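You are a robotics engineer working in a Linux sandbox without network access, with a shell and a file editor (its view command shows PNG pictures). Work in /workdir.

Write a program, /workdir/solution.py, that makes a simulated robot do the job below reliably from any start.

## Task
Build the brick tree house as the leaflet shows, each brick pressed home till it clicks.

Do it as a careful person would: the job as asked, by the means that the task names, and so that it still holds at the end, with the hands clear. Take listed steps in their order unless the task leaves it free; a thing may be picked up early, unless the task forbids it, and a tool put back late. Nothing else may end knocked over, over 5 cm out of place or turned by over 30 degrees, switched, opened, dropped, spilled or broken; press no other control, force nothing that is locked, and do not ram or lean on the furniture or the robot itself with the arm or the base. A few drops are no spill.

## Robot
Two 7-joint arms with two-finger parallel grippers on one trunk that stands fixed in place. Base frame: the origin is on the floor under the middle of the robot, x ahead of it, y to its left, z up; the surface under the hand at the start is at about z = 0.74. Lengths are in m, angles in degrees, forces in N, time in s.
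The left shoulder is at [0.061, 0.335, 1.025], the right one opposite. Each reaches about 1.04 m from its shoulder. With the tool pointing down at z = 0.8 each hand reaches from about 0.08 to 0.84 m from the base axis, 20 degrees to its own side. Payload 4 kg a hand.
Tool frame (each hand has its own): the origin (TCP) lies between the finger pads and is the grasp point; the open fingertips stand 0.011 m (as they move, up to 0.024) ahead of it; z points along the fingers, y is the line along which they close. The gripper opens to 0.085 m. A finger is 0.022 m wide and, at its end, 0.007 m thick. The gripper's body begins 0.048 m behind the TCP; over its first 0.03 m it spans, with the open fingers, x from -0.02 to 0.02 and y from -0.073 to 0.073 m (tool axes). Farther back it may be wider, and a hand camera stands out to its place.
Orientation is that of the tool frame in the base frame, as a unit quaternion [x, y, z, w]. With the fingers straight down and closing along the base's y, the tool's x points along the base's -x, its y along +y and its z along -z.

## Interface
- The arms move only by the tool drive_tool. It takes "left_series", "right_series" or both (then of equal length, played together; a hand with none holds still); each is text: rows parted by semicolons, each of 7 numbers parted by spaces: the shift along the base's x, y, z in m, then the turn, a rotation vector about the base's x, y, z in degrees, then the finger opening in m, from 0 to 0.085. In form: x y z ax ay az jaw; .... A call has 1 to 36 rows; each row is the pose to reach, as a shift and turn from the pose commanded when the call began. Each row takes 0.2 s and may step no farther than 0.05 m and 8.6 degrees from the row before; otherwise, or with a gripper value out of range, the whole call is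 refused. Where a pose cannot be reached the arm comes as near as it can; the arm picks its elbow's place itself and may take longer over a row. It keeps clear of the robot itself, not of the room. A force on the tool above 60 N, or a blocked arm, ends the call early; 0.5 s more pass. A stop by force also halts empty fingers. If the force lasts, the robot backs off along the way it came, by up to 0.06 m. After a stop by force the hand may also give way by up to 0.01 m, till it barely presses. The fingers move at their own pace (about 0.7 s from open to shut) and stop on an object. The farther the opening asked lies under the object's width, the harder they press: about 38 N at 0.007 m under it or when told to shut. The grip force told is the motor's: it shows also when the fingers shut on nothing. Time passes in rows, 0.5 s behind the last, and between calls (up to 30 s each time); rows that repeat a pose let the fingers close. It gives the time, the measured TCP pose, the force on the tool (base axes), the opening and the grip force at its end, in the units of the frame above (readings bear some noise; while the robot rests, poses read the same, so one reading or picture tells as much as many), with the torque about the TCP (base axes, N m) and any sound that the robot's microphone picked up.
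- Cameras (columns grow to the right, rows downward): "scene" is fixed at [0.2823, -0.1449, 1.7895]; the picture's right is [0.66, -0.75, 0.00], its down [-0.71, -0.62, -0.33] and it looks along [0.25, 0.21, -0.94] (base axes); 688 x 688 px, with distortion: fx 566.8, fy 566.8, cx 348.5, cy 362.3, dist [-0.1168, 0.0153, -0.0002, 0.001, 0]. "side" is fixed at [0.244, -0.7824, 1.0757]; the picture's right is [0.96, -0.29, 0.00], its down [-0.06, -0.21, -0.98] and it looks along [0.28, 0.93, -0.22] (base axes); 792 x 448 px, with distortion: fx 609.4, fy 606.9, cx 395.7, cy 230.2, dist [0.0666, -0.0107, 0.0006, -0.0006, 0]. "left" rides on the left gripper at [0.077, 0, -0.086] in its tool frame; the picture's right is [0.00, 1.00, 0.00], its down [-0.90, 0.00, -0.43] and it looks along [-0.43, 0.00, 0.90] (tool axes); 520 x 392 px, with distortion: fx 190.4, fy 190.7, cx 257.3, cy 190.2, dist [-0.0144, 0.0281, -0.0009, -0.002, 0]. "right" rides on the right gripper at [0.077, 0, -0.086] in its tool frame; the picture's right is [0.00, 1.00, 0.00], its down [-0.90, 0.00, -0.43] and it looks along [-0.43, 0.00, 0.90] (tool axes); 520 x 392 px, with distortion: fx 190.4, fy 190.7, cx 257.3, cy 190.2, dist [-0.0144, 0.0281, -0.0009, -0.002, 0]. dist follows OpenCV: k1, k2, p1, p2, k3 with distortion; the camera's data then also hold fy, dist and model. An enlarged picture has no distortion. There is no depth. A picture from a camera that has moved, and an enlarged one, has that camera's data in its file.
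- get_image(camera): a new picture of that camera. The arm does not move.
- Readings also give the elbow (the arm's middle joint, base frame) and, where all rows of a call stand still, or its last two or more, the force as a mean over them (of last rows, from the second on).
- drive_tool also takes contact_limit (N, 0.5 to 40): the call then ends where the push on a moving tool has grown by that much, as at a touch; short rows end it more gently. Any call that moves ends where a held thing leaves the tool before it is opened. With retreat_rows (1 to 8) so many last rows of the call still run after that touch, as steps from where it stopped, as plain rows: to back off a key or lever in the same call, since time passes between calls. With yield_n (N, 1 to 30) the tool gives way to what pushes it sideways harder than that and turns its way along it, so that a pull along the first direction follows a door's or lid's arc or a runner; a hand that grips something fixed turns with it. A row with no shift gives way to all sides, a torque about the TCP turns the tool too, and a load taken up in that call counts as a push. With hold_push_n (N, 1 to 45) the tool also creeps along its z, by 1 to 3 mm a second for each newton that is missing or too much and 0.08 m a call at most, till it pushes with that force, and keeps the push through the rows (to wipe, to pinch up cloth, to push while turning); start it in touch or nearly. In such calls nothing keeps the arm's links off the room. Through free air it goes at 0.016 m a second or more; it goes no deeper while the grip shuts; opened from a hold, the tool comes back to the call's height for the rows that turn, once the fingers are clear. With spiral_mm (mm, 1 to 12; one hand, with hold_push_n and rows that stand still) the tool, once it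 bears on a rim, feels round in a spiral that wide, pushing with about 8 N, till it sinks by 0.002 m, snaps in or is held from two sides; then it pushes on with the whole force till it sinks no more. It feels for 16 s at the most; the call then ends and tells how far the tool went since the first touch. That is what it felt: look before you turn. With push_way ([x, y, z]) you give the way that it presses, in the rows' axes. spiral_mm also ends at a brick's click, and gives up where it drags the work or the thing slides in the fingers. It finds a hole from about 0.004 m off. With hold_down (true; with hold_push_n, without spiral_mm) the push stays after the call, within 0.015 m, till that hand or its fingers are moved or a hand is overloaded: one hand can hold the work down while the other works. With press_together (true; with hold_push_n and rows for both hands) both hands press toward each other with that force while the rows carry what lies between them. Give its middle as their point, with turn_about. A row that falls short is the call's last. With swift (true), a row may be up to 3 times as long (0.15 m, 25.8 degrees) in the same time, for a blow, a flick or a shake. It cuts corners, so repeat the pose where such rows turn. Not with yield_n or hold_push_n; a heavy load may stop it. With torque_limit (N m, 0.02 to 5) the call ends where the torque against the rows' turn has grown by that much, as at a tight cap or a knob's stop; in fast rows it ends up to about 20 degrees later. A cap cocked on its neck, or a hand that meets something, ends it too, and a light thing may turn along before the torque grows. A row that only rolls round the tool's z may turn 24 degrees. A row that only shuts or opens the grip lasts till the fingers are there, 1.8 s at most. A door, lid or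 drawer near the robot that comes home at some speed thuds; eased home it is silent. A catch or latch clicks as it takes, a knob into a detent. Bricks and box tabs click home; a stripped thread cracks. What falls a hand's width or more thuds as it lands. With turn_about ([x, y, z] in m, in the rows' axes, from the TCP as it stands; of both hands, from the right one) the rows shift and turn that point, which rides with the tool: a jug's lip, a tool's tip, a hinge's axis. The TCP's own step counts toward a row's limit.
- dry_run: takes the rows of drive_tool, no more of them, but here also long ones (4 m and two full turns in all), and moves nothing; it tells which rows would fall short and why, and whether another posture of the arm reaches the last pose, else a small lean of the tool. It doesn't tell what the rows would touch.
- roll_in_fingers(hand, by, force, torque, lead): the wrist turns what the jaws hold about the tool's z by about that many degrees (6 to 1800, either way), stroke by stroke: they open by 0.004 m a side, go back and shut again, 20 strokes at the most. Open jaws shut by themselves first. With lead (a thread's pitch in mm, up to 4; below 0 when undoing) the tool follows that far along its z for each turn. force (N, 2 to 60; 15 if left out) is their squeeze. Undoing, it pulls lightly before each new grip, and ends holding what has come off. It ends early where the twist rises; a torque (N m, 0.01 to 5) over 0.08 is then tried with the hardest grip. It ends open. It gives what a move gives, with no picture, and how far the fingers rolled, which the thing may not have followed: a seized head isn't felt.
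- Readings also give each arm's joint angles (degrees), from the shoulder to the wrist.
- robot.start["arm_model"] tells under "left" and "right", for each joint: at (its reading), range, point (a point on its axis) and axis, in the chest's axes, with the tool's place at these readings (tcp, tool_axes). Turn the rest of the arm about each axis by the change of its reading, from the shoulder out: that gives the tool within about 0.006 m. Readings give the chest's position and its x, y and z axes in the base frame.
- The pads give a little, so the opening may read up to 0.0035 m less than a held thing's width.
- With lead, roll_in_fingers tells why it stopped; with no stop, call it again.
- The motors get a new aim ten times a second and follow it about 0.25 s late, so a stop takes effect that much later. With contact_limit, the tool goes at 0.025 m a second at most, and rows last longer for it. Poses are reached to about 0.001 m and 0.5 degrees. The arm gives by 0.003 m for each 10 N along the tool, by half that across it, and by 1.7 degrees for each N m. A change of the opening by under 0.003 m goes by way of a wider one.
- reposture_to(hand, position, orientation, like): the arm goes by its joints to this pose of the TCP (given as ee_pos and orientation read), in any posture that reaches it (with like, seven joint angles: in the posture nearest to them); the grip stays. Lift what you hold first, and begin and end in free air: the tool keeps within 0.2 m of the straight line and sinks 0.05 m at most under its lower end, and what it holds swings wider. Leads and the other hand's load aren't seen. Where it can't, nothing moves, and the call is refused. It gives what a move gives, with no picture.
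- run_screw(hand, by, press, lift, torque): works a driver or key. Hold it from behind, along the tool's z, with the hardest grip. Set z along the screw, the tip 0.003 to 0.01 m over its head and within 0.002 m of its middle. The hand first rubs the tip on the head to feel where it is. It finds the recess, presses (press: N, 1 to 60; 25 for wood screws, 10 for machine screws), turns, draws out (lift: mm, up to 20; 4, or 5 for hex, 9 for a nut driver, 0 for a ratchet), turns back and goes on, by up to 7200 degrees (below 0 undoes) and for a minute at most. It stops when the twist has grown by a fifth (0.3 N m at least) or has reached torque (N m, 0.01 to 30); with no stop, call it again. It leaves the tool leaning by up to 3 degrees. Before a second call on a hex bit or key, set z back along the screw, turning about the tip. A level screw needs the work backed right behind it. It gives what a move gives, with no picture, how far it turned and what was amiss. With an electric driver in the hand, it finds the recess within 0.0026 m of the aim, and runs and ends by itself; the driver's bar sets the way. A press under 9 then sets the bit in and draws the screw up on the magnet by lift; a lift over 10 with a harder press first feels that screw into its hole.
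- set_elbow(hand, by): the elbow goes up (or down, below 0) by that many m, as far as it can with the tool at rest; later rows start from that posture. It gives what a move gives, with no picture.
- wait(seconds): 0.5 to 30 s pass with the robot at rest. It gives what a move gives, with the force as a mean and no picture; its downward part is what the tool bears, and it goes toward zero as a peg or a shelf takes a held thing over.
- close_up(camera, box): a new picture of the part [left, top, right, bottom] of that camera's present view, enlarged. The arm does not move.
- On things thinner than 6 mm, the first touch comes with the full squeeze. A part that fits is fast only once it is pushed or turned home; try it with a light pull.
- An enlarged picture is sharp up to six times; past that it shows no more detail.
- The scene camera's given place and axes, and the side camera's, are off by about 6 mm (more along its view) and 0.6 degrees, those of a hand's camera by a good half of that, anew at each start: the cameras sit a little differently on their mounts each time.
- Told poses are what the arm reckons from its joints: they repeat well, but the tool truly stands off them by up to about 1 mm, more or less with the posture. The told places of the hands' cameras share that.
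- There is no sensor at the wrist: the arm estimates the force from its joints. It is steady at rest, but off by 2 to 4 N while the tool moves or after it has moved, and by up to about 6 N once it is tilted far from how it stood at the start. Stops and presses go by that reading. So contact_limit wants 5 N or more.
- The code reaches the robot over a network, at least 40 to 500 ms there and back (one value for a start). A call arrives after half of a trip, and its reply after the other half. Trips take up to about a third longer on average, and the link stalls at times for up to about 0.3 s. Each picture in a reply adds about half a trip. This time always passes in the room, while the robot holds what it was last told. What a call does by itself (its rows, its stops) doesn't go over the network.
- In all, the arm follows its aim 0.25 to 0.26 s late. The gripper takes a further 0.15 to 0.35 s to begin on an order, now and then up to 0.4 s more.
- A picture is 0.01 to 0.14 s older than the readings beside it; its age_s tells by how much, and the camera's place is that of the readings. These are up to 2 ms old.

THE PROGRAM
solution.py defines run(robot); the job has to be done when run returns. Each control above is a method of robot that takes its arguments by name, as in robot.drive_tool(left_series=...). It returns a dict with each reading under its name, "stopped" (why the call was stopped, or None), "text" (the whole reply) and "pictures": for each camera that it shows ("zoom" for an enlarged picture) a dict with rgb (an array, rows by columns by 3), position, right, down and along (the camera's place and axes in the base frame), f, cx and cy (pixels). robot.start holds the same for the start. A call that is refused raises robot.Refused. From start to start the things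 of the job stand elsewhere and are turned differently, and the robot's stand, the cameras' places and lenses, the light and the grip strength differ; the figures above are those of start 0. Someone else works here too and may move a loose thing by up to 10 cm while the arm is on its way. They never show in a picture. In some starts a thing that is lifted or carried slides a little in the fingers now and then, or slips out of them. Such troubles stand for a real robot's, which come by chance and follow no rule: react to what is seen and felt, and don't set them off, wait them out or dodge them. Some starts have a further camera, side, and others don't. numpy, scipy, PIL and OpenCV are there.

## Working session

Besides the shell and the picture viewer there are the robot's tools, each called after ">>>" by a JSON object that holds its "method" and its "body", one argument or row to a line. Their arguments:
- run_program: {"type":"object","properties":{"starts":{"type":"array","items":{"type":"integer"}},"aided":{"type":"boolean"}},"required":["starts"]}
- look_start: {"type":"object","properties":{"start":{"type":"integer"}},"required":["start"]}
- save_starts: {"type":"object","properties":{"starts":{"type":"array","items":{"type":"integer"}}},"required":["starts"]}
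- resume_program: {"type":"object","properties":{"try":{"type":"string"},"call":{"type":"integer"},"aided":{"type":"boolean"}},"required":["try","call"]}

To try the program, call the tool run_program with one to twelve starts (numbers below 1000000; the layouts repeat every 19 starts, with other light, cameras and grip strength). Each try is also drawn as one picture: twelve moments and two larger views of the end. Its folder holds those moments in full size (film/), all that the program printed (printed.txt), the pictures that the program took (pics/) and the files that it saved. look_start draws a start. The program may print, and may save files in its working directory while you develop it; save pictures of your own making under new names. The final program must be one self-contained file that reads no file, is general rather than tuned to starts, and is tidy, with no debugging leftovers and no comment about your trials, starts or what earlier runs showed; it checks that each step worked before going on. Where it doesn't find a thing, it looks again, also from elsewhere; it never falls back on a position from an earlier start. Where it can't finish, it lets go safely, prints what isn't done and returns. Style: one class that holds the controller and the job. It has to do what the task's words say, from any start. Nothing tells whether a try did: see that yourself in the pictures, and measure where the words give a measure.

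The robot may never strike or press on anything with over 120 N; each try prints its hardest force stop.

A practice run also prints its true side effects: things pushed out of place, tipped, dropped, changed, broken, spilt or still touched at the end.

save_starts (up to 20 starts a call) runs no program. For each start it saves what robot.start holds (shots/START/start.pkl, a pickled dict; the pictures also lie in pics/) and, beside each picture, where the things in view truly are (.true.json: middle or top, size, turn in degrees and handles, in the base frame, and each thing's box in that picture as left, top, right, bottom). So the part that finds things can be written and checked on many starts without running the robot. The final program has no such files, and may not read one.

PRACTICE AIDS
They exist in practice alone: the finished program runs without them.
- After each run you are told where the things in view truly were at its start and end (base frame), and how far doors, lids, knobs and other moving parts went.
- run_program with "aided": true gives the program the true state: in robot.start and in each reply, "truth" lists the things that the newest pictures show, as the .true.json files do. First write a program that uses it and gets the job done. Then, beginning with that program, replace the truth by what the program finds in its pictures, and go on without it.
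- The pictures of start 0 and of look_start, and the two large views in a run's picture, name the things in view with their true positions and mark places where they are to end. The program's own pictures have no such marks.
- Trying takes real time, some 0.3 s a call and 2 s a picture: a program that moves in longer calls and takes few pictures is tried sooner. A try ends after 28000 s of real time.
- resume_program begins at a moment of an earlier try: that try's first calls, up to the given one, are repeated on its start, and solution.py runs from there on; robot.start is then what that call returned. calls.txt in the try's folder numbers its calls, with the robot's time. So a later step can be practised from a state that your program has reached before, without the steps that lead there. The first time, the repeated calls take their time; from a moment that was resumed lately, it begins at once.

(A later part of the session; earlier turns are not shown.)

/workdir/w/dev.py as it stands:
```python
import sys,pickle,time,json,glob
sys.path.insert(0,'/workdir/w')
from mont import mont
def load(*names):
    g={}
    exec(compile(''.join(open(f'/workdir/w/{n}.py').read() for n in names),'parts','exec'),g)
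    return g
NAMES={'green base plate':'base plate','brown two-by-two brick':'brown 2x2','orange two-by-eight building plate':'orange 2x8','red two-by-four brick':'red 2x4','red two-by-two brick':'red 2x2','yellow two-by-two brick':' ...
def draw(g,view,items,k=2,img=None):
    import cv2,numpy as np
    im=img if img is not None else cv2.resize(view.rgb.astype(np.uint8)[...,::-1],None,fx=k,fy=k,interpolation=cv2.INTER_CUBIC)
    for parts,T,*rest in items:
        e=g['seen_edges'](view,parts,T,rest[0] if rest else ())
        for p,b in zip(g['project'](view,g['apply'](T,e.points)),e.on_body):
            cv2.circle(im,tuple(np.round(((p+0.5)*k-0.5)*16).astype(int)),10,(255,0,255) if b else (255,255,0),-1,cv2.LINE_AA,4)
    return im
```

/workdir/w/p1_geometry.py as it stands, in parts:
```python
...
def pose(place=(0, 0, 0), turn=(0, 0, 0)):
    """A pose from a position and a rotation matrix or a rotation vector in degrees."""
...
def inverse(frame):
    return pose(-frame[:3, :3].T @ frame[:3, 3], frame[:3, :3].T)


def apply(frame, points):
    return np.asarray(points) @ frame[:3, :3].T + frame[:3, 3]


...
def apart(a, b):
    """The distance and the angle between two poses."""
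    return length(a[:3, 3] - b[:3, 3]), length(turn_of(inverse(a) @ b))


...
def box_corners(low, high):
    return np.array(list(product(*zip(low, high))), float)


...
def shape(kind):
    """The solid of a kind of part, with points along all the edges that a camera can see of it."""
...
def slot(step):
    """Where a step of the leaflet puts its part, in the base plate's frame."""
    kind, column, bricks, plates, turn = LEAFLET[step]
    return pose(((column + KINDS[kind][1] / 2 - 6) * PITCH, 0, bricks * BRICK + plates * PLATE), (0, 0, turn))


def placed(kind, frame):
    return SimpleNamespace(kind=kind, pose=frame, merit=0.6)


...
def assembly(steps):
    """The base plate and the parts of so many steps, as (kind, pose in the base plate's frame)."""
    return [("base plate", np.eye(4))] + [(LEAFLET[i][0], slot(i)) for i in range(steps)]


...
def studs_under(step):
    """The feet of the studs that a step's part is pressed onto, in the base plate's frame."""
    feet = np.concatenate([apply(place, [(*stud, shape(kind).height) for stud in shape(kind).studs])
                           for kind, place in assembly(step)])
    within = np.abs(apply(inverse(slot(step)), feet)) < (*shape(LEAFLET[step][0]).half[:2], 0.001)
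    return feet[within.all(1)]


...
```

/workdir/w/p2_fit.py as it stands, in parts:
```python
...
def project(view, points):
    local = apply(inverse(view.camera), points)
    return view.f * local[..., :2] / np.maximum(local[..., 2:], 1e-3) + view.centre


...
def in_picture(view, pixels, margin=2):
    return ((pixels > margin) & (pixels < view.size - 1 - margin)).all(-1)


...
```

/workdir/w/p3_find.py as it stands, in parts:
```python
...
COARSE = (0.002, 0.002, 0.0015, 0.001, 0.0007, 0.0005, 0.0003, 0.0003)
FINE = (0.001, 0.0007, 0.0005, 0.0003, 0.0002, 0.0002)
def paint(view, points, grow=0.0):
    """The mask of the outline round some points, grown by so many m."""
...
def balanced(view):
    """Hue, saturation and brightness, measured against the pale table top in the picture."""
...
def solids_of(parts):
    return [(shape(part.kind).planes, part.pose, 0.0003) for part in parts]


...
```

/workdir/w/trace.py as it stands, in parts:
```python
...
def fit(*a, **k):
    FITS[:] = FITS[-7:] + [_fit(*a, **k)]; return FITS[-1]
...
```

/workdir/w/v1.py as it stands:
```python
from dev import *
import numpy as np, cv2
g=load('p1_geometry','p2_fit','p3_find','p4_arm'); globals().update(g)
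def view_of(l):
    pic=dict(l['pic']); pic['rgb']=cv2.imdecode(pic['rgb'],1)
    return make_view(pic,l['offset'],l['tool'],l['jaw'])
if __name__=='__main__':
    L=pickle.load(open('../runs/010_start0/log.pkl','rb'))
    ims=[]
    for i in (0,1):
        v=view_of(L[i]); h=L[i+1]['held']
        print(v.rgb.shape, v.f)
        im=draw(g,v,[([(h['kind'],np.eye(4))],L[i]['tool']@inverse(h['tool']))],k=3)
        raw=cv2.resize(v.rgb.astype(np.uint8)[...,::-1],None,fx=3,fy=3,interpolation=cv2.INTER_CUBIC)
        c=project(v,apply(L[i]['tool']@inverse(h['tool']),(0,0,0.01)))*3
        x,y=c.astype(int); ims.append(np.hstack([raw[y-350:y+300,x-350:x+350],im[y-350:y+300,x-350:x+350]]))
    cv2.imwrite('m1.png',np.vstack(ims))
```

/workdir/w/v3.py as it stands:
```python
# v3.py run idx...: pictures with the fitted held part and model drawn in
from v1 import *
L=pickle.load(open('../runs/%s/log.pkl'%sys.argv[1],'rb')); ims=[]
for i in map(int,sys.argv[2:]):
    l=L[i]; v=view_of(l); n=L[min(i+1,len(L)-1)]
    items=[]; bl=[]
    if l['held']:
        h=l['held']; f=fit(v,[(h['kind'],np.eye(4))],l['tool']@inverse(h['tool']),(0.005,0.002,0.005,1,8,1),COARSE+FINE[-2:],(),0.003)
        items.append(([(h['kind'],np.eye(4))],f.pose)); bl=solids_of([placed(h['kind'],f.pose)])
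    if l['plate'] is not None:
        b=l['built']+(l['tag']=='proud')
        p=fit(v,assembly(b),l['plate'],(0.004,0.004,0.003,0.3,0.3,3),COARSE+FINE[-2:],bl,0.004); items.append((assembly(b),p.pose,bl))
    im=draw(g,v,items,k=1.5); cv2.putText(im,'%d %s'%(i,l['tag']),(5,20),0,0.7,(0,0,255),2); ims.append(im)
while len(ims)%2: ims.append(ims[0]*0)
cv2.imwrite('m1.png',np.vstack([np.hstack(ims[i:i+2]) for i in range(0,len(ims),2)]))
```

```bash
cd /workdir/w; head -c 4200 ../runs/017_start3/printed.txt | sed 's/np.float64//g'
```

```text
start [-27.3, 42.1, -4.4, 83.8, 3.5, 54.4, 61.9] elbow [ 308.1  463.9 1337.2] tool [546.6 552.2 844.5] model {'stretch': (0.55), 'bend': (55.85), 'twist': (-50.27), 'yaw': (-39.88), 'lean': array([-0.2,  0.2,  0. ])}
goal [511.2 544.4 818.9] [[-0.8 -0.5  0.4]
 [-0.4  0.9  0.2]
 [-0.5  0.  -0.9]] {'stretch': 0.3482577269024719, 'bend': 20.28263759726136, 'twist': (-60.67702561842128), 'yaw': (-149.4738985663634), 'lean': array([ 15.2, -25.8,   0. ])} 0.11363276042896767
19
{'stopped': None, 'text': 'every row is in reach', 'every row is in reach': '', 'truth': [{'name': 'green base plate', 'centre': [0.657, 0.233, 0.756], 'size': [0.192, 0.096, 0.011], 'yaw': -75.0, 'tilt': 0, 'foot_top_z': [0.751, 0.762]}, {'name': 'brown two-by-two brick', 'centre': [0.536, 0.558, 0.767], 'size': [0.032, 0.032, 0.023], 'yaw': 27.0, 'tilt': 90, 'foot_top_z': [0.751, 0.783]}, {'name': 'brown two-by-two brick', 'centre': [0.645, 0.28, 0.788], 'size': [0.032, 0.032, 0.023], 'yaw': -165.0, 'tilt': 0, 'foot_top_z': [0.777, 0.8]}, {'name': 'brown two-by-two brick', 'centre': [0.645, 0.28, 0.814], 'size': [0.032, 0.032, 0.023], 'yaw': 15.0, 'tilt': 0, 'foot_top_z': [0.802, 0.826]}, {'name': 'brown two-by-two brick', 'centre': [0.67, 0.187, 0.769], 'size':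 [0.032, 0.032, 0.023], 'yaw': 105.0, 'tilt': 0, 'foot_top_z': [0.757, 0.781]}, {'name': 'orange two-by-eight building plate', 'centre': [0.657, 0.233, 0.801], 'size': [0.128, 0.032, 0.011], 'yaw': -75.0, 'tilt': 0, 'foot_top_z': [0.796, 0.806]}, {'name': 'red two-by-four brick', 'centre': [0.666, 0.202, 0.814], 'size': [0.064, 0.032, 0.023], 'yaw': 105.0, 'tilt': 0, 'foot_top_z': [0.802, 0.826]}, {'name': 'brown two-by-two brick', 'centre': [0.645, 0.28, 0.769], 'size': [0.032, 0.032, 0.023], 'yaw': -165.0, 'tilt': 0, 'foot_top_z': [0.757, 0.781]}, {'name': 'yellow two-by-two brick', 'centre': [0.67, 0.187, 0.833], 'size': [0.032, 0.032, 0.023], 'yaw': -165.0, 'tilt': 0, 'foot_top_z': [0.821, 0.845]}, {'name': 'red two-by-two brick', 'centre': [0.662, 0.218, 0.833], 'size': [0.032, 0.032, 0.023], 'yaw': 15.0, 'tilt': 0, 'foot_top_z': [0.821, 0.845]}, {'name': 'brown two-by-two brick', 'centre': [0.67, 0.187, 0.788], 'size': [0.032, 0.032, 0.023], 'yaw': -75.0, 'tilt': 0, 'foot_top_z': [0.777, 0.8]}, {'name': 'blue two-by-two sloped brick', 'centre': [0.768, 0.472, 0.763], 'size': [0.032, 0.032, 0.023], 'yaw': 2.0, 'tilt': 0, 'foot_top_z': [0.751, 0.774]}, {'name': 'blue two-by-two sloped brick', 'centre': [0.637, -0.079, 0.763], 'size': [0.032, 0.032, 0.023], 'yaw': 25.0, 'tilt': 0, 'foot_top_z': [0.751, 0.774]}, {'name': 'green two-by-six brick', 'centre': [0.49, 0.167, 0.763], 'size': [0.096, 0.032, 0.023], 'yaw': -19.0, 'tilt': 0, 'foot_top_z': [0.751, 0.774]}, {'name': 'light green two-by-four brick', 'centre': [0.521, -0.05, 0.763], 'size': [0.064, 0.032, 0.023], 'yaw': 90.0, 'tilt': 0, 'foot_top_z': [0.751, 0.774]}, {'name': 'green two-by-two brick', 'centre': [0.569, -0.167, 0.763], 'size': [0.032, 0.032, 0.023], 'yaw': -135.0, 'tilt': 0, 'foot_top_z': [0.751, 0.774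]}]}
row 0 [-31.0, 37.7, -10.4, 93.4, 10.5, 43.2, 80.2] elbow [ 276.9  467.  1358.9] tool [538.6 550.3 848.3] model {'stretch': (0.51), 'bend': (44.9), 'twist': (-69.44), 'yaw': (-64.29), 'lean': array([ 3.5, -5.7,  0. ])}
     (0.000651543676170379, 0.24510640644795934) []
row 4 [-35.3, 34.3, -15.7, 102.4, 19.0, 32.3, 96.9] elbow [ 249.  470. 1373.] tool [530.4 549.3 850.9] model {'stretch': (0.46), 'bend': (34.34), 'twist': (-87.22), 'yaw': (-88.78), 'lean': array([  6.3, -11.6,   0. ])}
     (0.0007304345399027464, 0.46745153729146666) []
row 8 [-36.3, 31.3, -17.1, 110.6, 30.8, 22.1, 109.2] elbow [ 231.9  463.  1385. ] tool [523.1 547.7 853.9] model {'stretch': (0.42), 'bend': (25.28), 'twist': (-96.45), 'yaw': (-113.1), 'lean': array([ 10. , -17.2,   0. ])}
     (0.000695044113039253, 0.19991664031635634) []
row 12 [-31.1, 28.1, -9.6, 119.1, 47.5, 10.0, 115.6] elbow [ 226.   436.  1397.1] tool [514.5 545.7 857.5] model {'stretch': (0.38)
```

```bash
cd /workdir/w; cat > v4.py <<'P'
# v4.py run idx...: raw pictures next to colour masks
from v1 import *
L=pickle.load(open('../runs/%s/log.pkl'%sys.argv[1],'rb')); ims=[]
COL={'red':(0,0,255),'brown':(30,70,120),'orange':(0,140,255),'yellow':(0,255,255),'light green':(100,255,150),'green':(0,150,0),'blue':(255,0,0)}
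for i in map(int,sys.argv[2:]):
    v=view_of(L[i]); im=v.rgb.astype(np.uint8)[...,::-1].copy(); m=np.full_like(im,200)
    for c,k in v.masks.items(): m[k]=COL[c]
    m[v.hidden]=0
    cv2.putText(im,'%d %s'%(i,L[i]['tag']),(5,20),0,0.7,(0,0,255),2); ims.append(np.hstack([im,m]))
while len(ims)%2: ims.append(ims[0]*0)
cv2.imwrite('m1.png',np.vstack([np.hstack(ims[i:i+2]) for i in range(0,len(ims),2)]))
P
python3 v4.py 016_start3 1 2 5 14 38 42
```

```text
(no output)
```

View /workdir/w/m1.png

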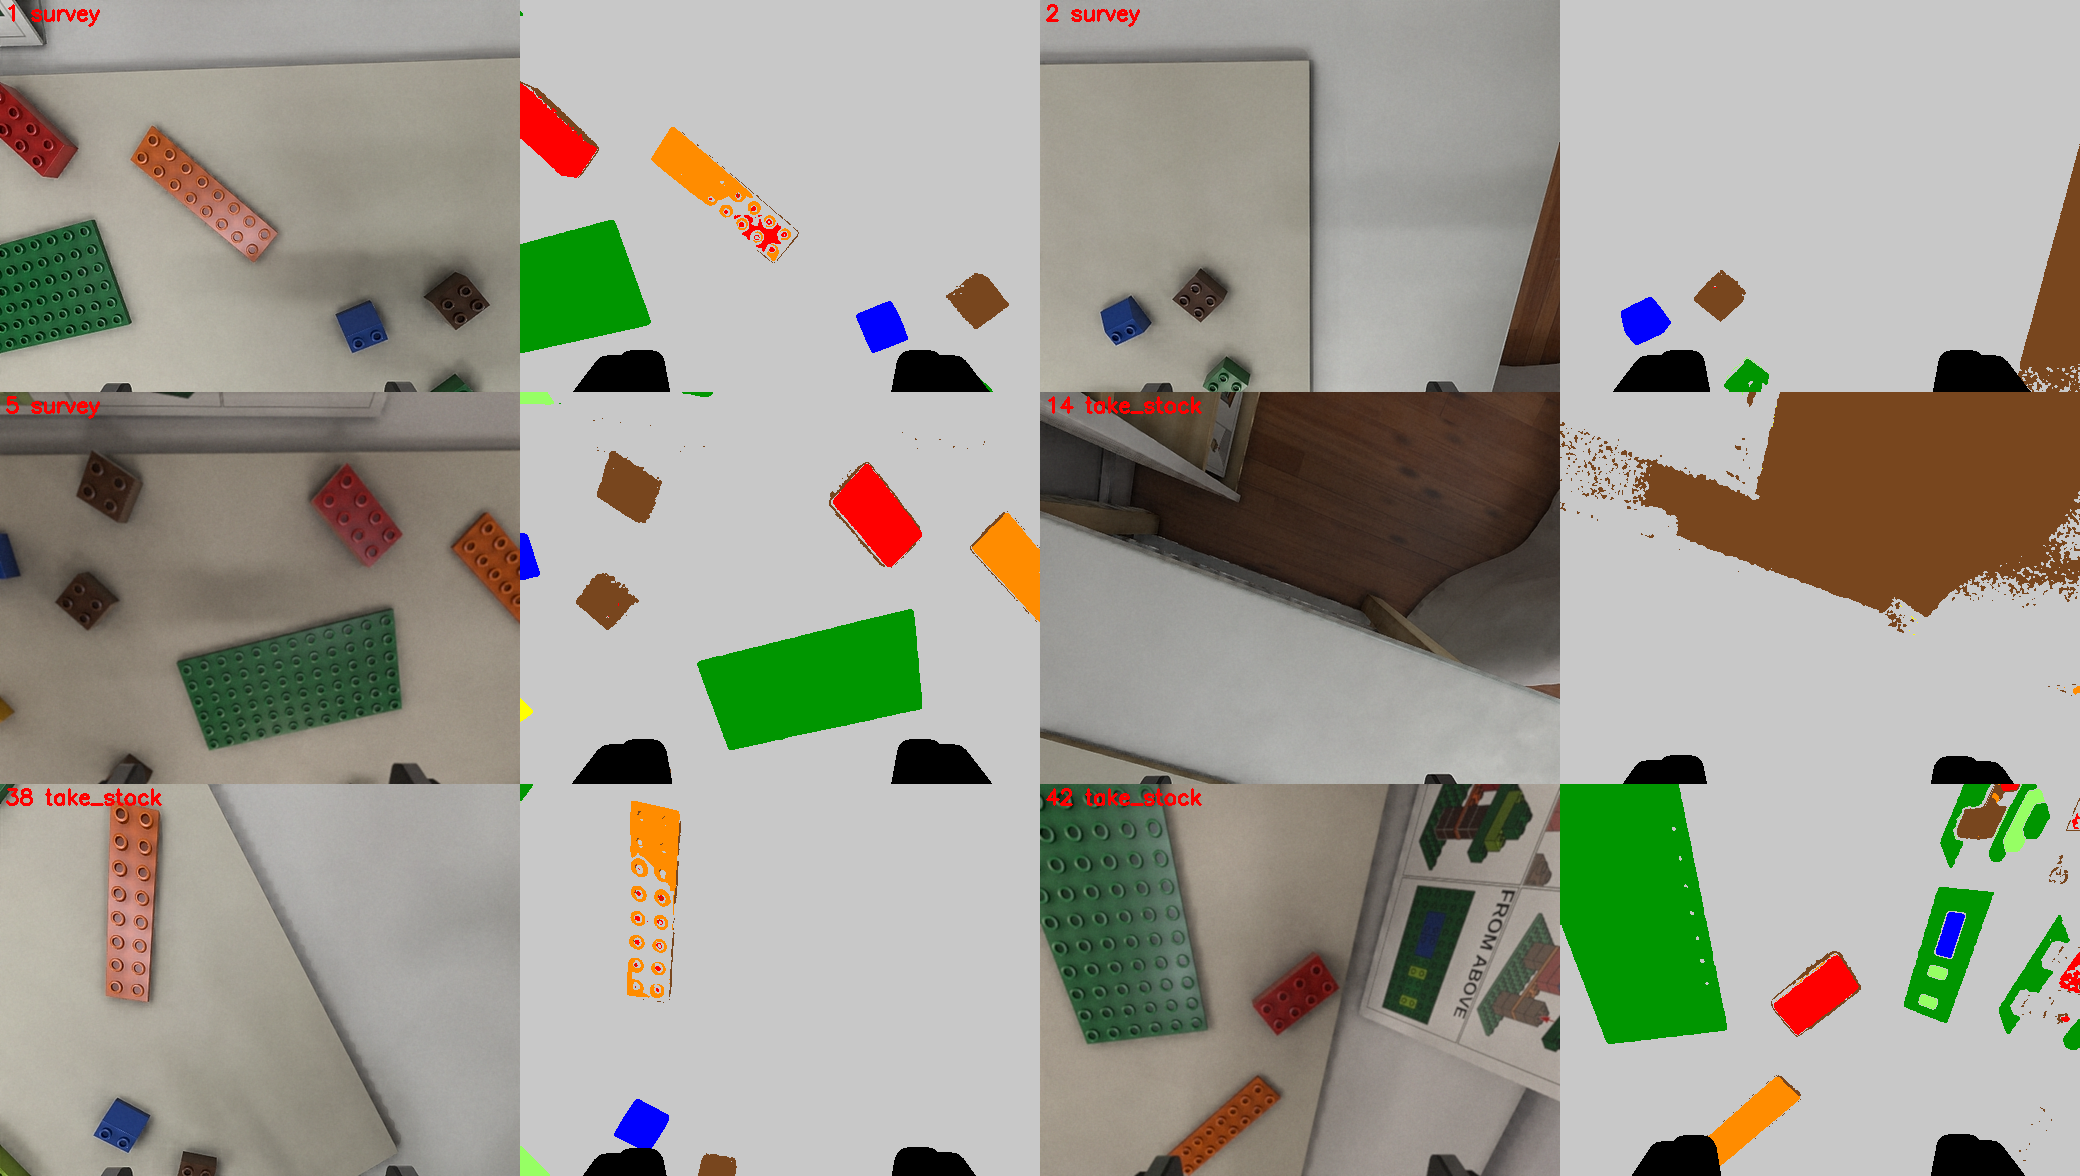

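```bash
cd /workdir/w; cat > v5.py <<'P'
from v1 import *
import glob
np.set_printoptions(precision=2,suppress=True,linewidth=200)
# HSV statistics on the top faces of truly placed loose parts in all logged pictures
S={}
for d in sorted(glob.glob('../runs/01[46]_start*')):
    L=pickle.load(open(d+'/log.pkl','rb'))
    for i,l in enumerate(L):
        if l['tag'] not in ('survey','take_stock','inspect','calibrate') or not l['truth']: continue
        v=view_of(l); hsv=balanced(v)
        for t in l['truth']:
            k=NAMES.get(t['name'])
            if not k or t['tilt']>3 or t['foot_top_z'][0]>0.752 or k in('base plate','blue slope'): continue
            s=shape(k); T=pose((*t['centre'][:2],t['foot_top_z'][0]),(0,0,t['yaw']))
            pts=apply(T,box_corners((-s.half[0]+0.006,-0.009,s.height),(s.half[0]-0.006,0.009,s.height)))
            if not in_picture(v,project(v,pts),10).all(): continue
            m=paint(v,pts)&~v.hidden
            if m.sum()<100: continue
            S.setdefault(s.colour,[]).append((v.masks[s.colour][m].mean(),d[-11:],i,hsv[m&~v.masks[s.colour]],{c:round(float(v.masks[c][m].mean()),2) for c in v.masks if c!=s.colour and v.masks[c][m].mean()>0.1}))
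for c,r in S.items():
    r.sort(key=lambda e:e[0]); print(c,len(r),'share pct',np.percentile([e[0] for e in r],[2,10,25,50]))
    for e in r[:7]:
        if e[0]<0.8: print('   %.2f'%e[0],e[1],e[2],np.percentile(e[3],[15,50,85],axis=0).T.tolist() and np.percentile(e[3],[15,50,85],axis=0).T.round(2).tolist(),e[4])
P
python3 v5.py; ls ../shots/0 ../shots/0/pics; python3 - <<'P'
import json,glob,numpy as np
for s in range(19):
    T=[t for f in glob.glob(f'/workdir/shots/{s}/pics/*scene*.true.json') for t in (lambda j: j if isinstance(j,list) else j.get('things',[]))(json.load(open(f)))]
    c=np.array([t['centre'] for t in T if 'brick' in t['name'] or 'plate' in t['name']])
    print(s,len(c),c.min(0)[:2],c.max(0)[:2],[ (t['name'],t['centre']) for t in T if 'brick' not in t['name'] and 'plate' not in t['name']])
P
```

```text
yellow 36 share pct [0.53 0.79 0.88 0.95]
   0.34 /016_start2 50 [[25.74, 27.65, 30.01], [0.32, 0.36, 0.62], [0.43, 0.91, 1.05]] {}
   0.62 016_start12 49 [[30.58, 31.39, 32.34], [0.46, 0.49, 0.51], [0.97, 1.13, 1.17]] {}
   0.63 /014_start0 10 [[30.4, 32.49, 33.91], [0.41, 0.46, 0.51], [0.53, 0.79, 0.88]] {}
   0.72 /016_start9 5 [[27.68, 32.37, 33.49], [0.44, 0.51, 0.71], [0.62, 1.23, 1.29]] {}
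red 59 share pct [0.95 0.99 1.   1.  ]
green 66 share pct [0.86 0.98 1.   1.  ]
   0.76 /014_start0 1 [[131.84, 132.96, 134.46], [0.08, 0.1, 0.11], [0.97, 1.06, 1.13]] {}
brown 177 share pct [0.77 0.9  0.94 0.98]
   0.27 /014_start0 7 [[14.28, 19.49, 23.05], [0.03, 0.03, 0.04], [0.94, 1.06, 1.09]] {}
   0.42 /016_start1 62 [[-26.57, -12.61, 246.06], [0.02, 0.03, 0.04], [0.72, 0.8, 0.85]] {}
   0.75 /016_start1 21 [[-26.28, 19.28, 256.71], [0.03, 0.05, 0.83], [0.11, 0.28, 0.59]] {}
   0.77 016_start12 18 [[21.49, 23.13, 26.6], [0.15, 0.16, 0.17], [0.81, 0.92, 0.97]] {}
   0.78 /016_start9 27 [[9.67, 18.64, 22.32], [0.17, 0.2, 0.76], [0.12, 0.89, 1.02]] {}
orange 28 share pct [0.45 0.6  0.76 0.98]
   0.43 /014_start0 5 [[14.69, 16.03, 17.76], [0.21, 0.31, 0.44], [1.17, 1.3, 1.34]] {}
   0.47 /016_start3 38 [[11.2, 12.61, 13.96], [0.34, 0.39, 0.47], [1.04, 1.16, 1.23]] {}
   0.54 /016_start1 35 [[4.18, 10.27, 13.66], [0.21, 0.34, 0.47], [0.86, 1.08, 1.18]] {'red': 0.1}
   0.62 016_start12 2 [[14.62, 15.7, 16.58], [0.41, 0.44, 0.48], [0.99, 1.18, 1.24]] {}
   0.65 /016_start3 1 [[7.33, 10.13, 12.56], [0.3, 0.37, 0.46], [1.06, 1.15, 1.22]] {'red': 0.12}
   0.69 014_start13 36 [[8.89, 11.55, 13.21], [0.35, 0.43, 0.49], [0.75, 1.09, 1.18]] {}
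   0.69 /016_start1 11 [[9.82, 11.94, 13.57], [0.31, 0.4, 0.48], [0.9, 1.13, 1.22]] {}
light green 36 share pct [0.92 0.98 0.99 1.  ]
../shots/0:
pics
start.pkl

../shots/0/pics:
000_left.json
000_left.png
000_left.true.json
000_right.json
000_right.png
000_right.true.json
000_scene.json
000_scene.png
000_scene.true.json
000_side.json
000_side.png
000_side.true.json
0 16 [ 0.462 -0.192] [0.826 0.409] []
1 16 [ 0.461 -0.264] [0.829 0.566] []
2 16 [ 0.465 -0.253] [0.83 0.58] []
3 16 [ 0.46  -0.167] [0.812 0.556] []
4 16 [ 0.483 -0.185] [0.797 0.67 ] []
5 16 [ 0.454 -0.157] [0.784 0.648] []
6 16 [ 0.476 -0.188] [0.796 0.632] []
7 16 [ 0.468 -0.257] [0.829 0.578] []
8 16 [ 0.463 -0.277] [0.833 0.582] []
9 16 [ 0.458 -0.269] [0.803 0.524] []
10 16 [ 0.461 -0.275] [0.819 0.518] []
11 16 [ 0.473 -0.229] [0.801 0.479] []
12 16 [ 0.469 -0.235] [0.843 0.574] []
13 16 [ 0.464 -0.293] [0.791 0.509] []
14 16 [ 0.489 -0.176] [0.787 0.525] []
15 16 [ 0.465 -0.357] [0.815 0.471] []
16 16 [ 0.471 -0.159] [0.817 0.61 ] []
17 16 [ 0.464 -0.312] [0.805 0.47 ] []
18 16 [ 0.458 -0.259] [0.779 0.562] []
```

```bash
cd /workdir/w; awk '/TAKE|DRAG/{exit} {print}' ../runs/016_start12/trace.txt | grep -v 'drive' | sed 's/ tilt0//g; s/ yaw-*[0-9]*//g' | cut -c1-210 | awk 'NR>8' | paste -sd' ' | sed 's/  */ /g; s/ \([0-9]* c[0-9]* pic\)/\n\1/g' | cut -c1-330 | head -70
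```

```text
 32 c19 fresh: brown 2x2@[633 158 761] m0.83; green 2x2@[ 489 -151 761] m0.79; red 2x4@[500 169 761] m0.77; light green 2x4@[611 98 761] m0.68 | missing 12 32 c19 fresh: blue slope@[591 225 761] m0.78; brown 2x2@[634 158 761] m0.76; orange 2x8@[ 719 -155 754] m0.76; light green 2x4@[612 97 761] m0.69; brown 2x2@[706 62 761] m0.5
58 c21 pic 8 calibrate left [534. 535. 761.] 0.16
62 c23 pic 9 calibrate left [534. 535. 761.] 0.16
66 c25 pic 10 calibrate left [534. 535. 761.] 0.16
75 c28 pic 11 calibrate left [587. 228. 761.] 0.16
79 c30 pic 12 calibrate left [587. 228. 761.] 0.16
84 c32 pic 13 calibrate left [587. 228. 761.] 0.16 84 c32 offset left [ 1.8 -0.1 4.7]
98 c37 pic 14 calibrate right [ 612. -236. 761.] 0.16
102 c39 pic 15 calibrate right [ 612. -236. 761.] 0.16
106 c41 pic 16 calibrate right [ 612. -236. 761.] 0.16 106 c41 offset right [ 0.2 0.8 -3.1]
114 c44 pic 17 take_stock right [825. 9. 751.] 0.32 114 c44 fresh: brown 2x2@[705 62 761] m0.69 | missing 2
131 c49 pic 18 take_stock left [660. 664. 751.] 0.32 131 c49 fresh: green 2x6@[798 574 761] m0.59; brown 2x2@[665 574 761] m0.52 | missing 3
140 c51 pic 19 take_stock left [611. 101. 751.] 0.19 140 c51 fresh: brown 2x2@[631 159 761] m0.82; light green 2x4@[609 98 761] m0.64 | missing 2
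147 c53 pic 20 take_stock left [572. 808. 751.] 0.19 147 c53 fresh: | missing 2
153 c55 pic 21 take_stock left [579. 861. 751.] 0.32 153 c55 fresh: | missing 2
160 c57 pic 22 take_stock left [565. 889. 751.] 0.32 160 c57 fresh: | missing 2
170 c59 pic 23 take_stock left [396. 891. 751.] 0.32 170 c59 fresh: | missing 2
177 c61 pic 24 take_stock left [322. 796. 751.] 0.32 177 c61 fresh: | missing 2
187 c63 pic 25 take_stock left [334. 870. 751.] 0.32 187 c63 fresh: | missing 2
198 c65 pic 26 take_stock left [353. 908. 751.] 0.32 198 c65 fresh: | missing 2
204 c67 pic 27 take_stock left [319. 982. 751.] 0.32 204 c67 fresh: | missing 2
211 c69 pic 28 take_stock left [483. 972. 751.] 0.32 211 c69 fresh: | missing 2
216 c71 pic 29 take_stock left [307. 905. 751.] 0.32 216 c71 fresh: | missing 2
224 c73 pic 30 take_stock left [207. 811. 751.] 0.32 224 c73 fresh: | missing 2
236 c75 pic 31 take_stock left [234. 880. 751.] 0.32 236 c75 fresh: | missing 2
246 c77 pic 32 take_stock left [237. 940. 751.] 0.32 246 c77 fresh: | missing 2
256 c79 pic 33 take_stock left [ 230. 1003. 751.] 0.32 256 c79 fresh: | missing 2
262 c81 pic 34 take_stock left [128. 889. 751.] 0.32 262 c81 fresh: | missing 2
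271 c83 pic 35 take_stock left [141. 946. 751.] 0.32 271 c83 fresh: | missing 2
276 c85 pic 36 take_stock left [ 48. 854. 751.] 0.32 276 c85 fresh: | missing 2
288 c89 pic 37 take_stock right [ 623. -330. 751.] 0.32 288 c89 fresh: red 2x2@[ 611 -235 761] m0.65 | missing 2
292 c91 pic 38 take_stock right [623. -90. 751.] 0.32 292 c91 fresh: green 2x2@[ 487 -152 761] m0.74; blue slope@[ 596 -162 761] m0.71; red 2x2@[ 612 -235 761] m0.69; orange 2x8@[ 719 -155 754] m0.68 | missing 2
297 c93 pic 39 take_stock right [ 443. -330. 751.] 0.32 297 c93 fresh: | missing 2
301 c95 pic 40 take_stock right [443. -90. 751.] 0.32 301 c95 fresh: green 2x2@[ 488 -152 761] m0.80; blue slope@[ 596 -163 761] m0.65 | missing 2
306 c97 pic 41 take_stock right [ 803. -330. 751.] 0.32 306 c97 fresh: | missing 2
310 c99 pic 42 take_stock right [803. -90. 751.] 0.32 310 c99 fresh: orange 2x8@[ 719 -155 754] m0.73; blue slope@[ 596 -162 761] m0.72 | missing 2
323 c103 pic 43 take_stock left [623. 150. 751.] 0.32 323 c103 fresh: brown 2x2@[761 222 761] m0.73; brown 2x2@[632 159 761] m0.72; brown 2x2@[705 62 761] m0.68; red 2x4@[497 170 761] m0.66; blue slope@[588 227 761] m0.58; light green 2x4@[610 98 761] m0.5
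328 c105 pic 44 take_stock left [443. 150. 751.] 0.32 328 c105 fresh: brown 2x2@[633 160 761] m0.74; blue slope@[588 228 761] m0.65; light green 2x4@[611 99 761] m0.59; red 2x4@[497 171 761] m0.59 | missing 1
335 c107 pic 45 take_stock left [803. 150. 751.] 0.32 335 c107 fresh: brown 2x2@[705 62 761] m0.69; light green 2x4@[610 98 761] m0.69 | missing 2
341 c109 pic 46 take_stock left [623. 390. 751.] 0.32 341 c109 fresh: brown 2x2@[492 447 761] m0.74; blue slope@[588 227 761] m0.72; brown 2x2@[470 310 756] tilt19 m0.68; yellow 2x2@[613 484 761] m0.67 | missing 1
346 c111 pic 47 take_stock left [443. 390. 751.] 0.32 346 c111 fresh: brown 2x2@[470 311 756] tilt19 m0.63 | missing 2
351 c113 pic 48 take_stock left [803. 390. 751.] 0.32 351 c113 fresh: | missing 2
360 c115 pic 49 take_stock left [623. 630. 751.] 0.32 360 c115 fresh: brown 2x2@[664 573 761] m0.59; yellow 2x2@[614 483 761] m0.59; green 2x6@[798 574 761] m0.56 | missing 2
367 c117 pic 50 take_stock left [443. 630. 751.] 0.32 367 c117 fresh: brown 2x2@[665 573 761] m0.64 | missing 2
372 c119 pic 51 take_stock left [803. 630. 751.] 0.32 372 c119 fresh: green 2x6@[798 573 761] m0.65; brown 2x2@[664 573 761] m0.62 | missing 2
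390 c124 pic 52 take_stock right [ 623. -330. 751.] 0.32 390 c124 fresh: blue slope@[ 596 -163 761] m0.70; red 2x2@[ 611 -236 761] m0.67 | missing 2
395 c126 pic 53 take_stock right [623. -90. 751.] 0.32 395 c126 fresh: blue slope@[ 595 -164 761] m0.79; green 2x2@[ 487 -153 761] m0.78; brown 2x2@[705 62 761] m0.68; orange 2x8@[ 719 -157 754] m0.68 | missing 2
401 c128 pic 54 take_stock right [ 443. -330. 751.] 0.32 401 c128 fresh: red 2x2@[ 612 -236 761] m0.74 | missing 2
404 c130 pic 55 take_stock right [443. -90. 751.] 0.32 404 c130 fresh: blue slope@[ 596 -164 761] m0.74; green 2x2@[ 488 -154 761] m0.61 | missing 2
410 c132 pic 56 take_stock right [ 803. -330. 751.] 0.32 410 c132 fresh: | missing 2
415 c134 pic 57 take_stock right [803. -90. 751.] 0.32 415 c134 fresh: orange 2x8@[ 718 -157 754] m0.86 | missing 2
428 c138 pic 58 take_stock left [623. 150. 751.] 0.32 428 c138 fresh: brown 2x2@[762 221 761] m0.71; red 2x4@[497 169 761] m0.68; brown 2x2@[705 61 761] m0.68; brown 2x2@[469 311 756] tilt17 m0.66; brown 2x2@[632 159 761] m0.62; blue slope@[588 227 761] m0.
434 c140 pic 59 take_stock left [443. 150. 751.] 0.32 434 c140 fresh: blue slope@[588 227 761] m0.66; brown 2x2@[633 159 761] m0.62; brown 2x2@[470 311 756] tilt19 m0.59; red 2x4@[497 170 761] m0.57 | missing 1
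440 c142 pic 60 take_stock left [803. 150. 751.] 0.32 440 c142 fresh: brown 2x2@[761 221 761] m0.65 | missing 1
447 c144 pic 61 take_stock left [623. 390. 751.] 0.32 447 c144 fresh: brown 2x2@[492 447 761] m0.71; yellow 2x2@[614 484 761] m0.66 | missing 0
452 c146 pic 62 find_plate left [844. 22. 753.] 0.3 452 c146 plate fit 0.58 rim 0.73 n 2427 moved [-0. 0. 0.] [ 0. 0. -0.] 452 c146 plate fit 0.58 rim 0.73 n 2427 moved [-0. 0. 0.] [ 0. 0. -0.] 452 c146 plate base plate@[843 23 753] tilt6 m0.60
460 c148 pic 63 inspect left [705. 61. 761.] 0.13 460 c148 fresh: brown 2x2@[704 63 761] m0.71 | missing 0
```

```bash
cd /workdir/w; grep -n -A12 'DRAG green' ../runs/016_start10/trace.txt | cut -c1-250 | head -44
```

```text
318:  440 c286  DRAG green 2x6@[820 180 761] tilt0 yaw75 m0.72 [-120.6  130.1   -0. ]
319-  445 c287     drive drag left to [809.  176.3 822.7] err [ 0.2 -0.3 -0.3] 0.2deg F [0.2, 0.7, -1.0] T [-0.03, 0.07, -0.08] w 0.0  []
320-  446 c288     drive drag left to [809.  176.3 822.7] err [ 0.1 -0.3 -0.6] 0.2deg F [0.5, 0.9, -0.8] T [-0.1, 0.2, -0.17] w 0.0  []
321-  448 c289     drive drag left to [809.  176.3 781.7] err [ 0.4 -0.4 17.8] 0.1deg F [-1.0, 0.1, 0.2] T [-0.03, 0.02, -0.06] w 0.0 stopped in row 12 (left hand): the force on the tool changed by as much as was asked; the commanded pose now l []
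322-  453 c290     drive drag left to [688.8 306.  799.5] err [  3.5  -3.2 -22.7] 1.0deg F [2.4, -4.3, 7.3] T [0.01, 0.02, 0.02] w 0.0  []
323-  454 c291     drive drag left to [692.3 302.8 816.8] err [-4.   3.2 -8.2] 0.9deg F [0.1, 0.6, -0.4] T [-0.08, 0.24, -0.01] w 0.0  []
324-  455 c292     drive drag left to [692.3 302.8 816.8] err [0.5 0.3 0.3] 0.1deg F [-0.2, -0.6, -1.5] T [0.03, 0.08, -0.11] w 0.0  []
325-  458 c294    pic 66 inspect left [703. 306. 761.] 0.18
326-  458 c294     fresh:  | missing 1
327-  463 c296    pic 67 take_stock left [703. 306. 761.] 0.32
328-  463 c296     fresh:  | missing 1
329-  471 c298    pic 68 take_stock left [825. 222. 751.] 0.19
330-  471 c298     fresh: green 2x6@[816 189 761] tilt0 yaw76 m0.77 | missing 0
--
333:  479 c300  DRAG green 2x6@[816 189 761] tilt0 yaw76 m0.73 [-116.7  121.2   -0. ]
334-  484 c301     drive drag left to [806.6 190.8 822.7] err [-0.2 -0.2 -0.1] 0.3deg F [0.1, -0.4, -1.4] T [0.02, 0.18, 0.04] w 0.0  []
335-  485 c302     drive drag left to [806.6 190.8 822.7] err [ 0.  -0.2  0.4] 0.2deg F [-0.3, -0.1, -1.8] T [0.06, 0.08, -0.03] w 0.0  []
336-  488 c303     drive drag left to [806.6 190.8 781.7] err [ 0.9 -0.1 17.3] 0.2deg F [0.1, 1.1, 0.0] T [-0.12, 0.27, -0.01] w 0.0 stopped in row 12 (left hand): the force on the tool changed by as much as was asked; the commanded pose now l []
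337-  492 c304     drive drag left to [690.8 311.9 799. ] err [  3.2  -3.8 -22.1] 0.9deg F [4.1, -4.7, 8.6] T [0.03, 0.16, 0.09] w 0.0  []
338-  493 c305     drive drag left to [694.  308.1 816.9] err [-4.2  3.6 -9.2] 0.9deg F [0.1, 1.1, -2.0] T [-0.17, 0.05, -0.15] w 0.0  []
339-  494 c306     drive drag left to [694.  308.1 816.9] err [-0.3  0.4 -0.1] 0.3deg F [-0.8, 0.5, -1.5] T [0.0, -0.01, 0.02] w 0.0  []
340-  497 c308    pic 70 inspect left [703. 306. 761.] 0.18
341-  497 c308     fresh:  | missing 1
342-  502 c310    pic 71 take_stock left [703. 306. 761.] 0.32
343-  502 c310     fresh:  | missing 1
344-  510 c312    pic 72 take_stock left [820. 225. 751.] 0.19
345-  510 c312     fresh: green 2x6@[811 199 761] tilt0 yaw76 m0.75 | missing 0
```

```bash
cd /workdir/w; cat > v6.py <<'P'
# gauge re-evaluation on logged pictures: with and without the model hiding the held part
from v1 import *
import glob
np.set_printoptions(precision=1,suppress=True,linewidth=200)
def held_fit(v,l,bl):
    h=l['held']; axes=np.abs(h['tool'][:3,:3]); slack=(*axes@(0.005,0.002,0.005),*axes@(1,8,1))
    G=[(0,0,0.0),(0,0,0.003),(0.005,0,0.006),(-0.005,0,0.006),(0,12,0.007),(0,-12,0.007)]
    return [fit(v,[(h['kind'],np.eye(4))],l['tool']@pose((0,0,s),(0,p,0))@inverse(h['tool']),slack,COARSE+FINE[-2:],bl,se) for s,p,se in G]
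def gauge(v,l,hp):
    b=l['built']; k=l['held']['kind']
    p=max((fit(v,assembly(b),l['plate'],(0.004,0.004,0.003,0.3,0.3,3),COARSE+FINE[-2:],solids_of([placed(k,hp)]+[placed(*x) for x in l['loose']]),s) for s in (0,0.005)),key=lambda f:f.score)
    places=[p.pose@slot(b)@pose(turn=(0,0,t)) for t in range(0,360,shape(k).period)]
    way=min(places,key=lambda q:apart(q,hp)[1])@inverse(hp); st=apply(p.pose,studs_under(b)); g=(apply(inverse(way),st)-st)@p.pose[:3,:3]*1000
    return 'plate %.2f %.2f off %s above %.1f %.1f'%(p.score,p.rim,g.mean(0)[:2],g[:,2].min(),g[:,2].max())
for d in sys.argv[2:]:
    L=pickle.load(open('../runs/%s/log.pkl'%d,'rb'))
    for i,l in enumerate(L):
        if l['tag']!='engage' or l['built'] not in eval(sys.argv[1]): continue
        v=view_of(l); bl=solids_of([placed(k,l['plate']@p) for k,p in assembly(l['built'])])
        o=max(held_fit(v,l,()),key=lambda f:f.score); n=max(held_fit(v,l,bl),key=lambda f:f.score)
        print(d[-7:],i,'step',l['built'],'old %.2f'%o.score,gauge(v,l,o.pose),'| new %.2f'%n.score,gauge(v,l,n.pose))
P
python3 v6.py '(8,11,12,13,14)' 016_start9 016_start10 016_start12 016_start2
```

```text
_start9 56 step 8 old 0.47 plate 0.77 0.81 off [-2.9  0.6] above 6.7 7.6 | new 0.63 plate 0.78 0.82 off [ 0.5 -0.2] above 2.9 3.1
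_start9 57 step 8 old 0.61 plate 0.78 0.81 off [6.1 0.2] above 6.3 11.0 | new 0.65 plate 0.78 0.81 off [0.3 0. ] above 2.7 3.3
start10 50 step 8 old 0.70 plate 0.68 0.76 off [-0.1  0.1] above 3.1 3.2 | new 0.70 plate 0.68 0.76 off [-0.1  0.1] above 3.1 3.2
start10 62 step 11 old 0.68 plate 0.62 0.65 off [ 0.4 -0.5] above 4.3 4.3 | new 0.68 plate 0.62 0.65 off [ 0.4 -0.5] above 4.3 4.3
start10 63 step 11 old 0.67 plate 0.63 0.66 off [0.  0.2] above 3.2 3.2 | new 0.67 plate 0.63 0.66 off [0.  0.2] above 3.2 3.2
start10 76 step 12 old 0.71 plate 0.57 0.57 off [0.2 0. ] above 3.4 3.4 | new 0.71 plate 0.57 0.57 off [0.2 0. ] above 3.4 3.4
start10 80 step 13 old 0.74 plate 0.53 0.57 off [0.1 0.6] above 4.2 4.3 | new 0.74 plate 0.53 0.57 off [0.1 0.6] above 4.2 4.3
start10 81 step 13 old 0.75 plate 0.54 0.60 off [ 0.7 -0.2] above 5.1 5.4 | new 0.75 plate 0.54 0.60 off [ 0.7 -0.2] above 5.1 5.4
start10 82 step 13 old 0.75 plate 0.54 0.59 off [0.2 0.8] above 4.4 4.6 | new 0.75 plate 0.54 0.59 off [0.2 0.8] above 4.4 4.6
start10 83 step 13 old 0.74 plate 0.53 0.60 off [0.7 0. ] above 4.7 5.2 | new 0.74 plate 0.53 0.60 off [0.7 0. ] above 4.7 5.2
start10 85 step 13 old 0.76 plate 0.54 0.59 off [ 0.2 -0.7] above 5.2 5.3 | new 0.76 plate 0.54 0.59 off [ 0.2 -0.7] above 5.2 5.3
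start10 86 step 13 old 0.75 plate 0.53 0.57 off [0.2 0.7] above 4.2 4.4 | new 0.75 plate 0.53 0.57 off [0.2 0.7] above 4.2 4.4
start10 87 step 13 old 0.74 plate 0.52 0.57 off [0.2 0.6] above 4.2 4.3 | new 0.74 plate 0.52 0.57 off [0.2 0.6] above 4.2 4.3
start10 88 step 13 old 0.74 plate 0.54 0.58 off [0.1 0.8] above 4.2 4.2 | new 0.74 plate 0.54 0.58 off [0.1 0.8] above 4.2 4.2
start10 92 step 14 old 0.68 plate 0.54 0.57 off [-0.1  0.1] above 3.4 3.5 | new 0.68 plate 0.54 0.57 off [-0.1  0.1] above 3.4 3.5
start12 101 step 8 old 0.76 plate 0.75 0.78 off [ 0.2 -0.1] above 3.7 3.7 | new 0.76 plate 0.75 0.78 off [ 0.2 -0.1] above 3.7 3.7
start12 113 step 11 old 0.63 plate 0.73 0.74 off [ 0.7 -0.7] above 4.7 4.9 | new 0.63 plate 0.73 0.74 off [ 0.7 -0.7] above 4.7 4.9
start12 114 step 11 old 0.64 plate 0.71 0.72 off [0.4 0.1] above 3.7 3.9 | new 0.64 plate 0.71 0.72 off [0.4 0.1] above 3.7 3.9
start12 119 step 12 old 0.65 plate 0.63 0.74 off [ 0.8 -0. ] above 2.7 3.0 | new 0.65 plate 0.63 0.74 off [ 0.8 -0. ] above 2.7 3.0
start12 120 step 12 old 0.64 plate 0.62 0.75 off [ 0.4 -0.2] above 3.4 3.5 | new 0.64 plate 0.62 0.75 off [-0.1 -0.3] above 3.8 4.1
start12 124 step 13 old 0.75 plate 0.62 0.69 off [0.2 0.2] above 3.4 3.8 | new 0.75 plate 0.62 0.69 off [0.2 0.2] above 3.4 3.8
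start12 128 step 14 old 0.78 plate 0.61 0.63 off [0.5 0.4] above 2.8 3.0 | new 0.78 plate 0.61 0.63 off [0.5 0.4] above 2.8 3.0
start12 129 step 14 old 0.79 plate 0.61 0.65 off [-0.3 -0.6] above 3.7 3.8 | new 0.79 plate 0.61 0.65 off [-0.3 -0.6] above 3.7 3.8
start12 130 step 14 old 0.78 plate 0.64 0.70 off [0.5 0.3] above 2.7 2.8 | new 0.78 plate 0.64 0.70 off [0.5 0.3] above 2.7 2.8
start12 131 step 14 old 0.78 plate 0.63 0.70 off [-0.2 -0.8] above 3.5 3.7 | new 0.78 plate 0.63 0.70 off [-0.2 -0.8] above 3.5 3.7
_start2 56 step 8 old 0.76 plate 0.75 0.79 off [ 0.8 -0.7] above 4.1 4.2 | new 0.76 plate 0.75 0.79 off [ 0.8 -0.7] above 4.1 4.2
_start2 57 step 8 old 0.74 plate 0.73 0.76 off [-0.   0.1] above 3.2 3.3 | new 0.74 plate 0.73 0.76 off [-0.   0.1] above 3.2 3.3
_start2 71 step 11 old 0.69 plate 0.61 0.61 off [-0.1 -0.5] above 4.2 4.4 | new 0.80 plate 0.61 0.61 off [ 0.  -0.6] above 4.0 4.3
_start2 75 step 12 old 0.69 plate 0.62 0.67 off [ 0.3 -0.7] above 4.9 5.0 | new 0.69 plate 0.62 0.67 off [ 0.3 -0.7] above 4.9 5.0
_start2 76 step 12 old 0.69 plate 0.64 0.68 off [0.7 0.3] above 4.8 4.9 | new 0.69 plate 0.64 0.68 off [0.7 0.3] above 4.8 4.9
_start2 77 step 12 old 0.68 plate 0.63 0.67 off [1.1 0.1] above 4.9 5.1 | new 0.68 plate 0.63 0.67 off [1.1 0.1] above 4.9 5.1
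_start2 78 step 12 old 0.68 plate 0.63 0.67 off [ 1.3 -0.2] above 4.9 5.0 | new 0.68 plate 0.63 0.67 off [ 1.3 -0.2] above 4.9 5.0
_start2 83 step 13 old 0.80 plate 0.59 0.62 off [ 0.8 -0.8] above 4.9 5.2 | new 0.80 plate 0.59 0.62 off [ 0.8 -0.8] above 4.9 5.2
_start2 84 step 13 old 0.82 plate 0.60 0.62 off [-0.   0.2] above 4.2 4.3 | new 0.82 plate 0.60 0.62 off [-0.   0.2] above 4.2 4.3
_start2 88 step 14 old 0.70 plate 0.62 0.64 off [ 1.1 -0.5] above 4.3 4.6 | new 0.70 plate 0.62 0.64 off [ 1.1 -0.5] above 4.3 4.6
_start2 89 step 14 old 0.70 plate 0.63 0.64 off [-0.1 -0. ] above 3.6 3.6 | new 0.70 plate 0.63 0.64 off [-0.7  0.1] above 2.8 2.9
```

```bash
cd /workdir/w; python3 v3.py 016_start10 79 80 85 86; grep -n -A48 'SEAT 13' ../runs/016_start10/trace.txt | grep 'drive\|GAUGE\|plate fit' | cut -c1-190 | head -42
```

```text
377-  596 c354     plate fit 0.54 rim 0.60 n 478 moved [-0.4 -0.2 -0.9] [0.4 0.  0.1]
378-  596 c354     GAUGE align 13 off(tool xy) 8.76 0.18 beside 0.91 above 30.51 31.10 turn [-0.1  0.7  0.1]
379-  598 c355     drive engage right to [617.4 183.1 898.4] err [ 0.7 -0.2  0.8] 0.2deg F [1.0, -0.8, -0.2] T [-0.07, 0.14, 0.01] w 0.0315  []
380-  600 c356     drive engage right to [615.5 181.2 891.6] err [ 0.7 -0.   4. ] 0.6deg F [0.2, -0.4, 3.6] T [0.18, -0.13, 0.04] w 0.0315  []
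383-  600 c357     plate fit 0.53 rim 0.57 n 436 moved [-0.3 -0.9  0.2] [ 0.1  0.1 -0.1]
384-  600 c357     GAUGE engage 13 off(tool xy) 1.20 -0.61 beside 0.72 above 4.17 4.28 turn [ 0.  -0.1  0.1]
385-  601 c358     drive engage right to [616.  181.7 896.6] err [0.6 0.3 2.3] 0.2deg F [0.2, -1.5, -0.2] T [0.14, -0.09, -0.02] w 0.0315  []
386-  603 c359     drive engage right to [615.8 180.7 891.5] err [1.3 0.3 4.7] 0.3deg F [0.9, 0.3, 4.2] T [0.1, -0.22, -0.11] w 0.0315  []
389-  603 c360     plate fit 0.54 rim 0.60 n 439 moved [ 0.2  0.  -0.6] [ 0.1 -0.1  0.3]
390-  603 c360     GAUGE engage 13 off(tool xy) 1.96 0.20 beside 0.78 above 5.14 5.37 turn [ 0.2 -0.2  0.4]
391-  604 c361     drive engage right to [616.3 181.1 896.5] err [0.6 0.1 1.4] 0.2deg F [-0.3, -1.5, 0.1] T [0.18, -0.12, -0.06] w 0.0315  []
392-  606 c362     drive engage right to [615.1 180.3 890.4] err [1.3 0.4 5.1] 0.2deg F [-1.6, -1.9, 4.2] T [0.06, -0.21, -0.09] w 0.0315  []
395-  606 c363     plate fit 0.54 rim 0.59 n 436 moved [ 0.3 -0.6  0.1] [0.1 0.  0.2]
396-  606 c363     GAUGE engage 13 off(tool xy) 1.32 -0.71 beside 0.90 above 4.45 4.64 turn [-0.  -0.2  0.2]
397-  607 c364     drive engage right to [615.6 180.8 895.4] err [ 0.7 -0.4  1. ] 0.2deg F [-0.5, -0.9, -1.1] T [0.01, -0.25, -0.15] w 0.0315  []
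398-  609 c365     drive engage right to [615.5 179.6 890.1] err [1.4 0.7 5.9] 0.4deg F [-1.0, -0.6, 4.4] T [0.01, -0.39, -0.12] w 0.0315  []
401-  609 c366     plate fit 0.53 rim 0.60 n 434 moved [-0.2 -0.3  0.1] [-0.2  0.  -0.2]
402-  609 c366     GAUGE engage 13 off(tool xy) 1.95 0.07 beside 0.83 above 4.71 5.16 turn [ 0.5  0.4 -0.5]
403-  610 c367     drive engage right to [616.  180.  895.1] err [0.6 0.1 0.9] 0.2deg F [-1.5, -1.2, -1.6] T [0.06, -0.42, -0.18] w 0.0315  []
406-  613 c370     plate fit 0.53 rim 0.57 n 469 moved [ 0.5  0.1 -0.1] [ 0.1 -0.1  0.1]
407-  613 c370     GAUGE align 13 off(tool xy) 8.30 0.28 beside 0.68 above 30.69 31.19 turn [-0.7  0.4 -0.1]
408-  615 c371     drive engage right to [618.1 181.1 898.2] err [ 0.3 -0.2  0.5] 0.3deg F [-0.8, -2.0, 0.9] T [0.3, -0.15, -0.11] w 0.0315  []
409-  617 c372     drive engage right to [616.2 179.2 891.4] err [1.4 0.3 4.7] 0.7deg F [0.1, -0.5, 5.5] T [0.12, 0.01, -0.19] w 0.0315  []
412-  617 c373     plate fit 0.54 rim 0.59 n 440 moved [-0.1 -0.1 -0.1] [-0.  0.  0.]
413-  617 c373     GAUGE engage 13 off(tool xy) 1.49 0.73 beside 0.69 above 5.22 5.29 turn [0.1 0.  0.1]
414-  618 c374     drive engage right to [616.7 179.6 896.4] err [ 0.8 -0.2  0.1] 0.4deg F [0.9, -1.2, 1.3] T [0.05, 0.12, -0.16] w 0.0315  []
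415-  620 c375     drive engage right to [615.6 179.6 890.3] err [0.9 0.4 5.2] 0.5deg F [0.8, -0.8, 5.7] T [0.0, 0.15, -0.21] w 0.0315  []
418-  620 c376     plate fit 0.53 rim 0.57 n 436 moved [ 0.  -0.4 -0. ] [-0.   0.  -0.1]
419-  620 c376     GAUGE engage 13 off(tool xy) 1.26 -0.65 beside 0.77 above 4.20 4.40 turn [ 0.1 -0.2  0.1]
420-  621 c377     drive engage right to [616.1 180.  895.3] err [ 0.3 -0.   0.4] 0.3deg F [0.8, -0.7, 0.3] T [-0.05, 0.12, -0.16] w 0.0315  []
421-  623 c378     drive engage right to [615.9 179.  890.2] err [1.5 0.3 5.1] 0.3deg F [0.7, -1.0, 5.8] T [0.09, 0.01, -0.09] w 0.0315  []
```

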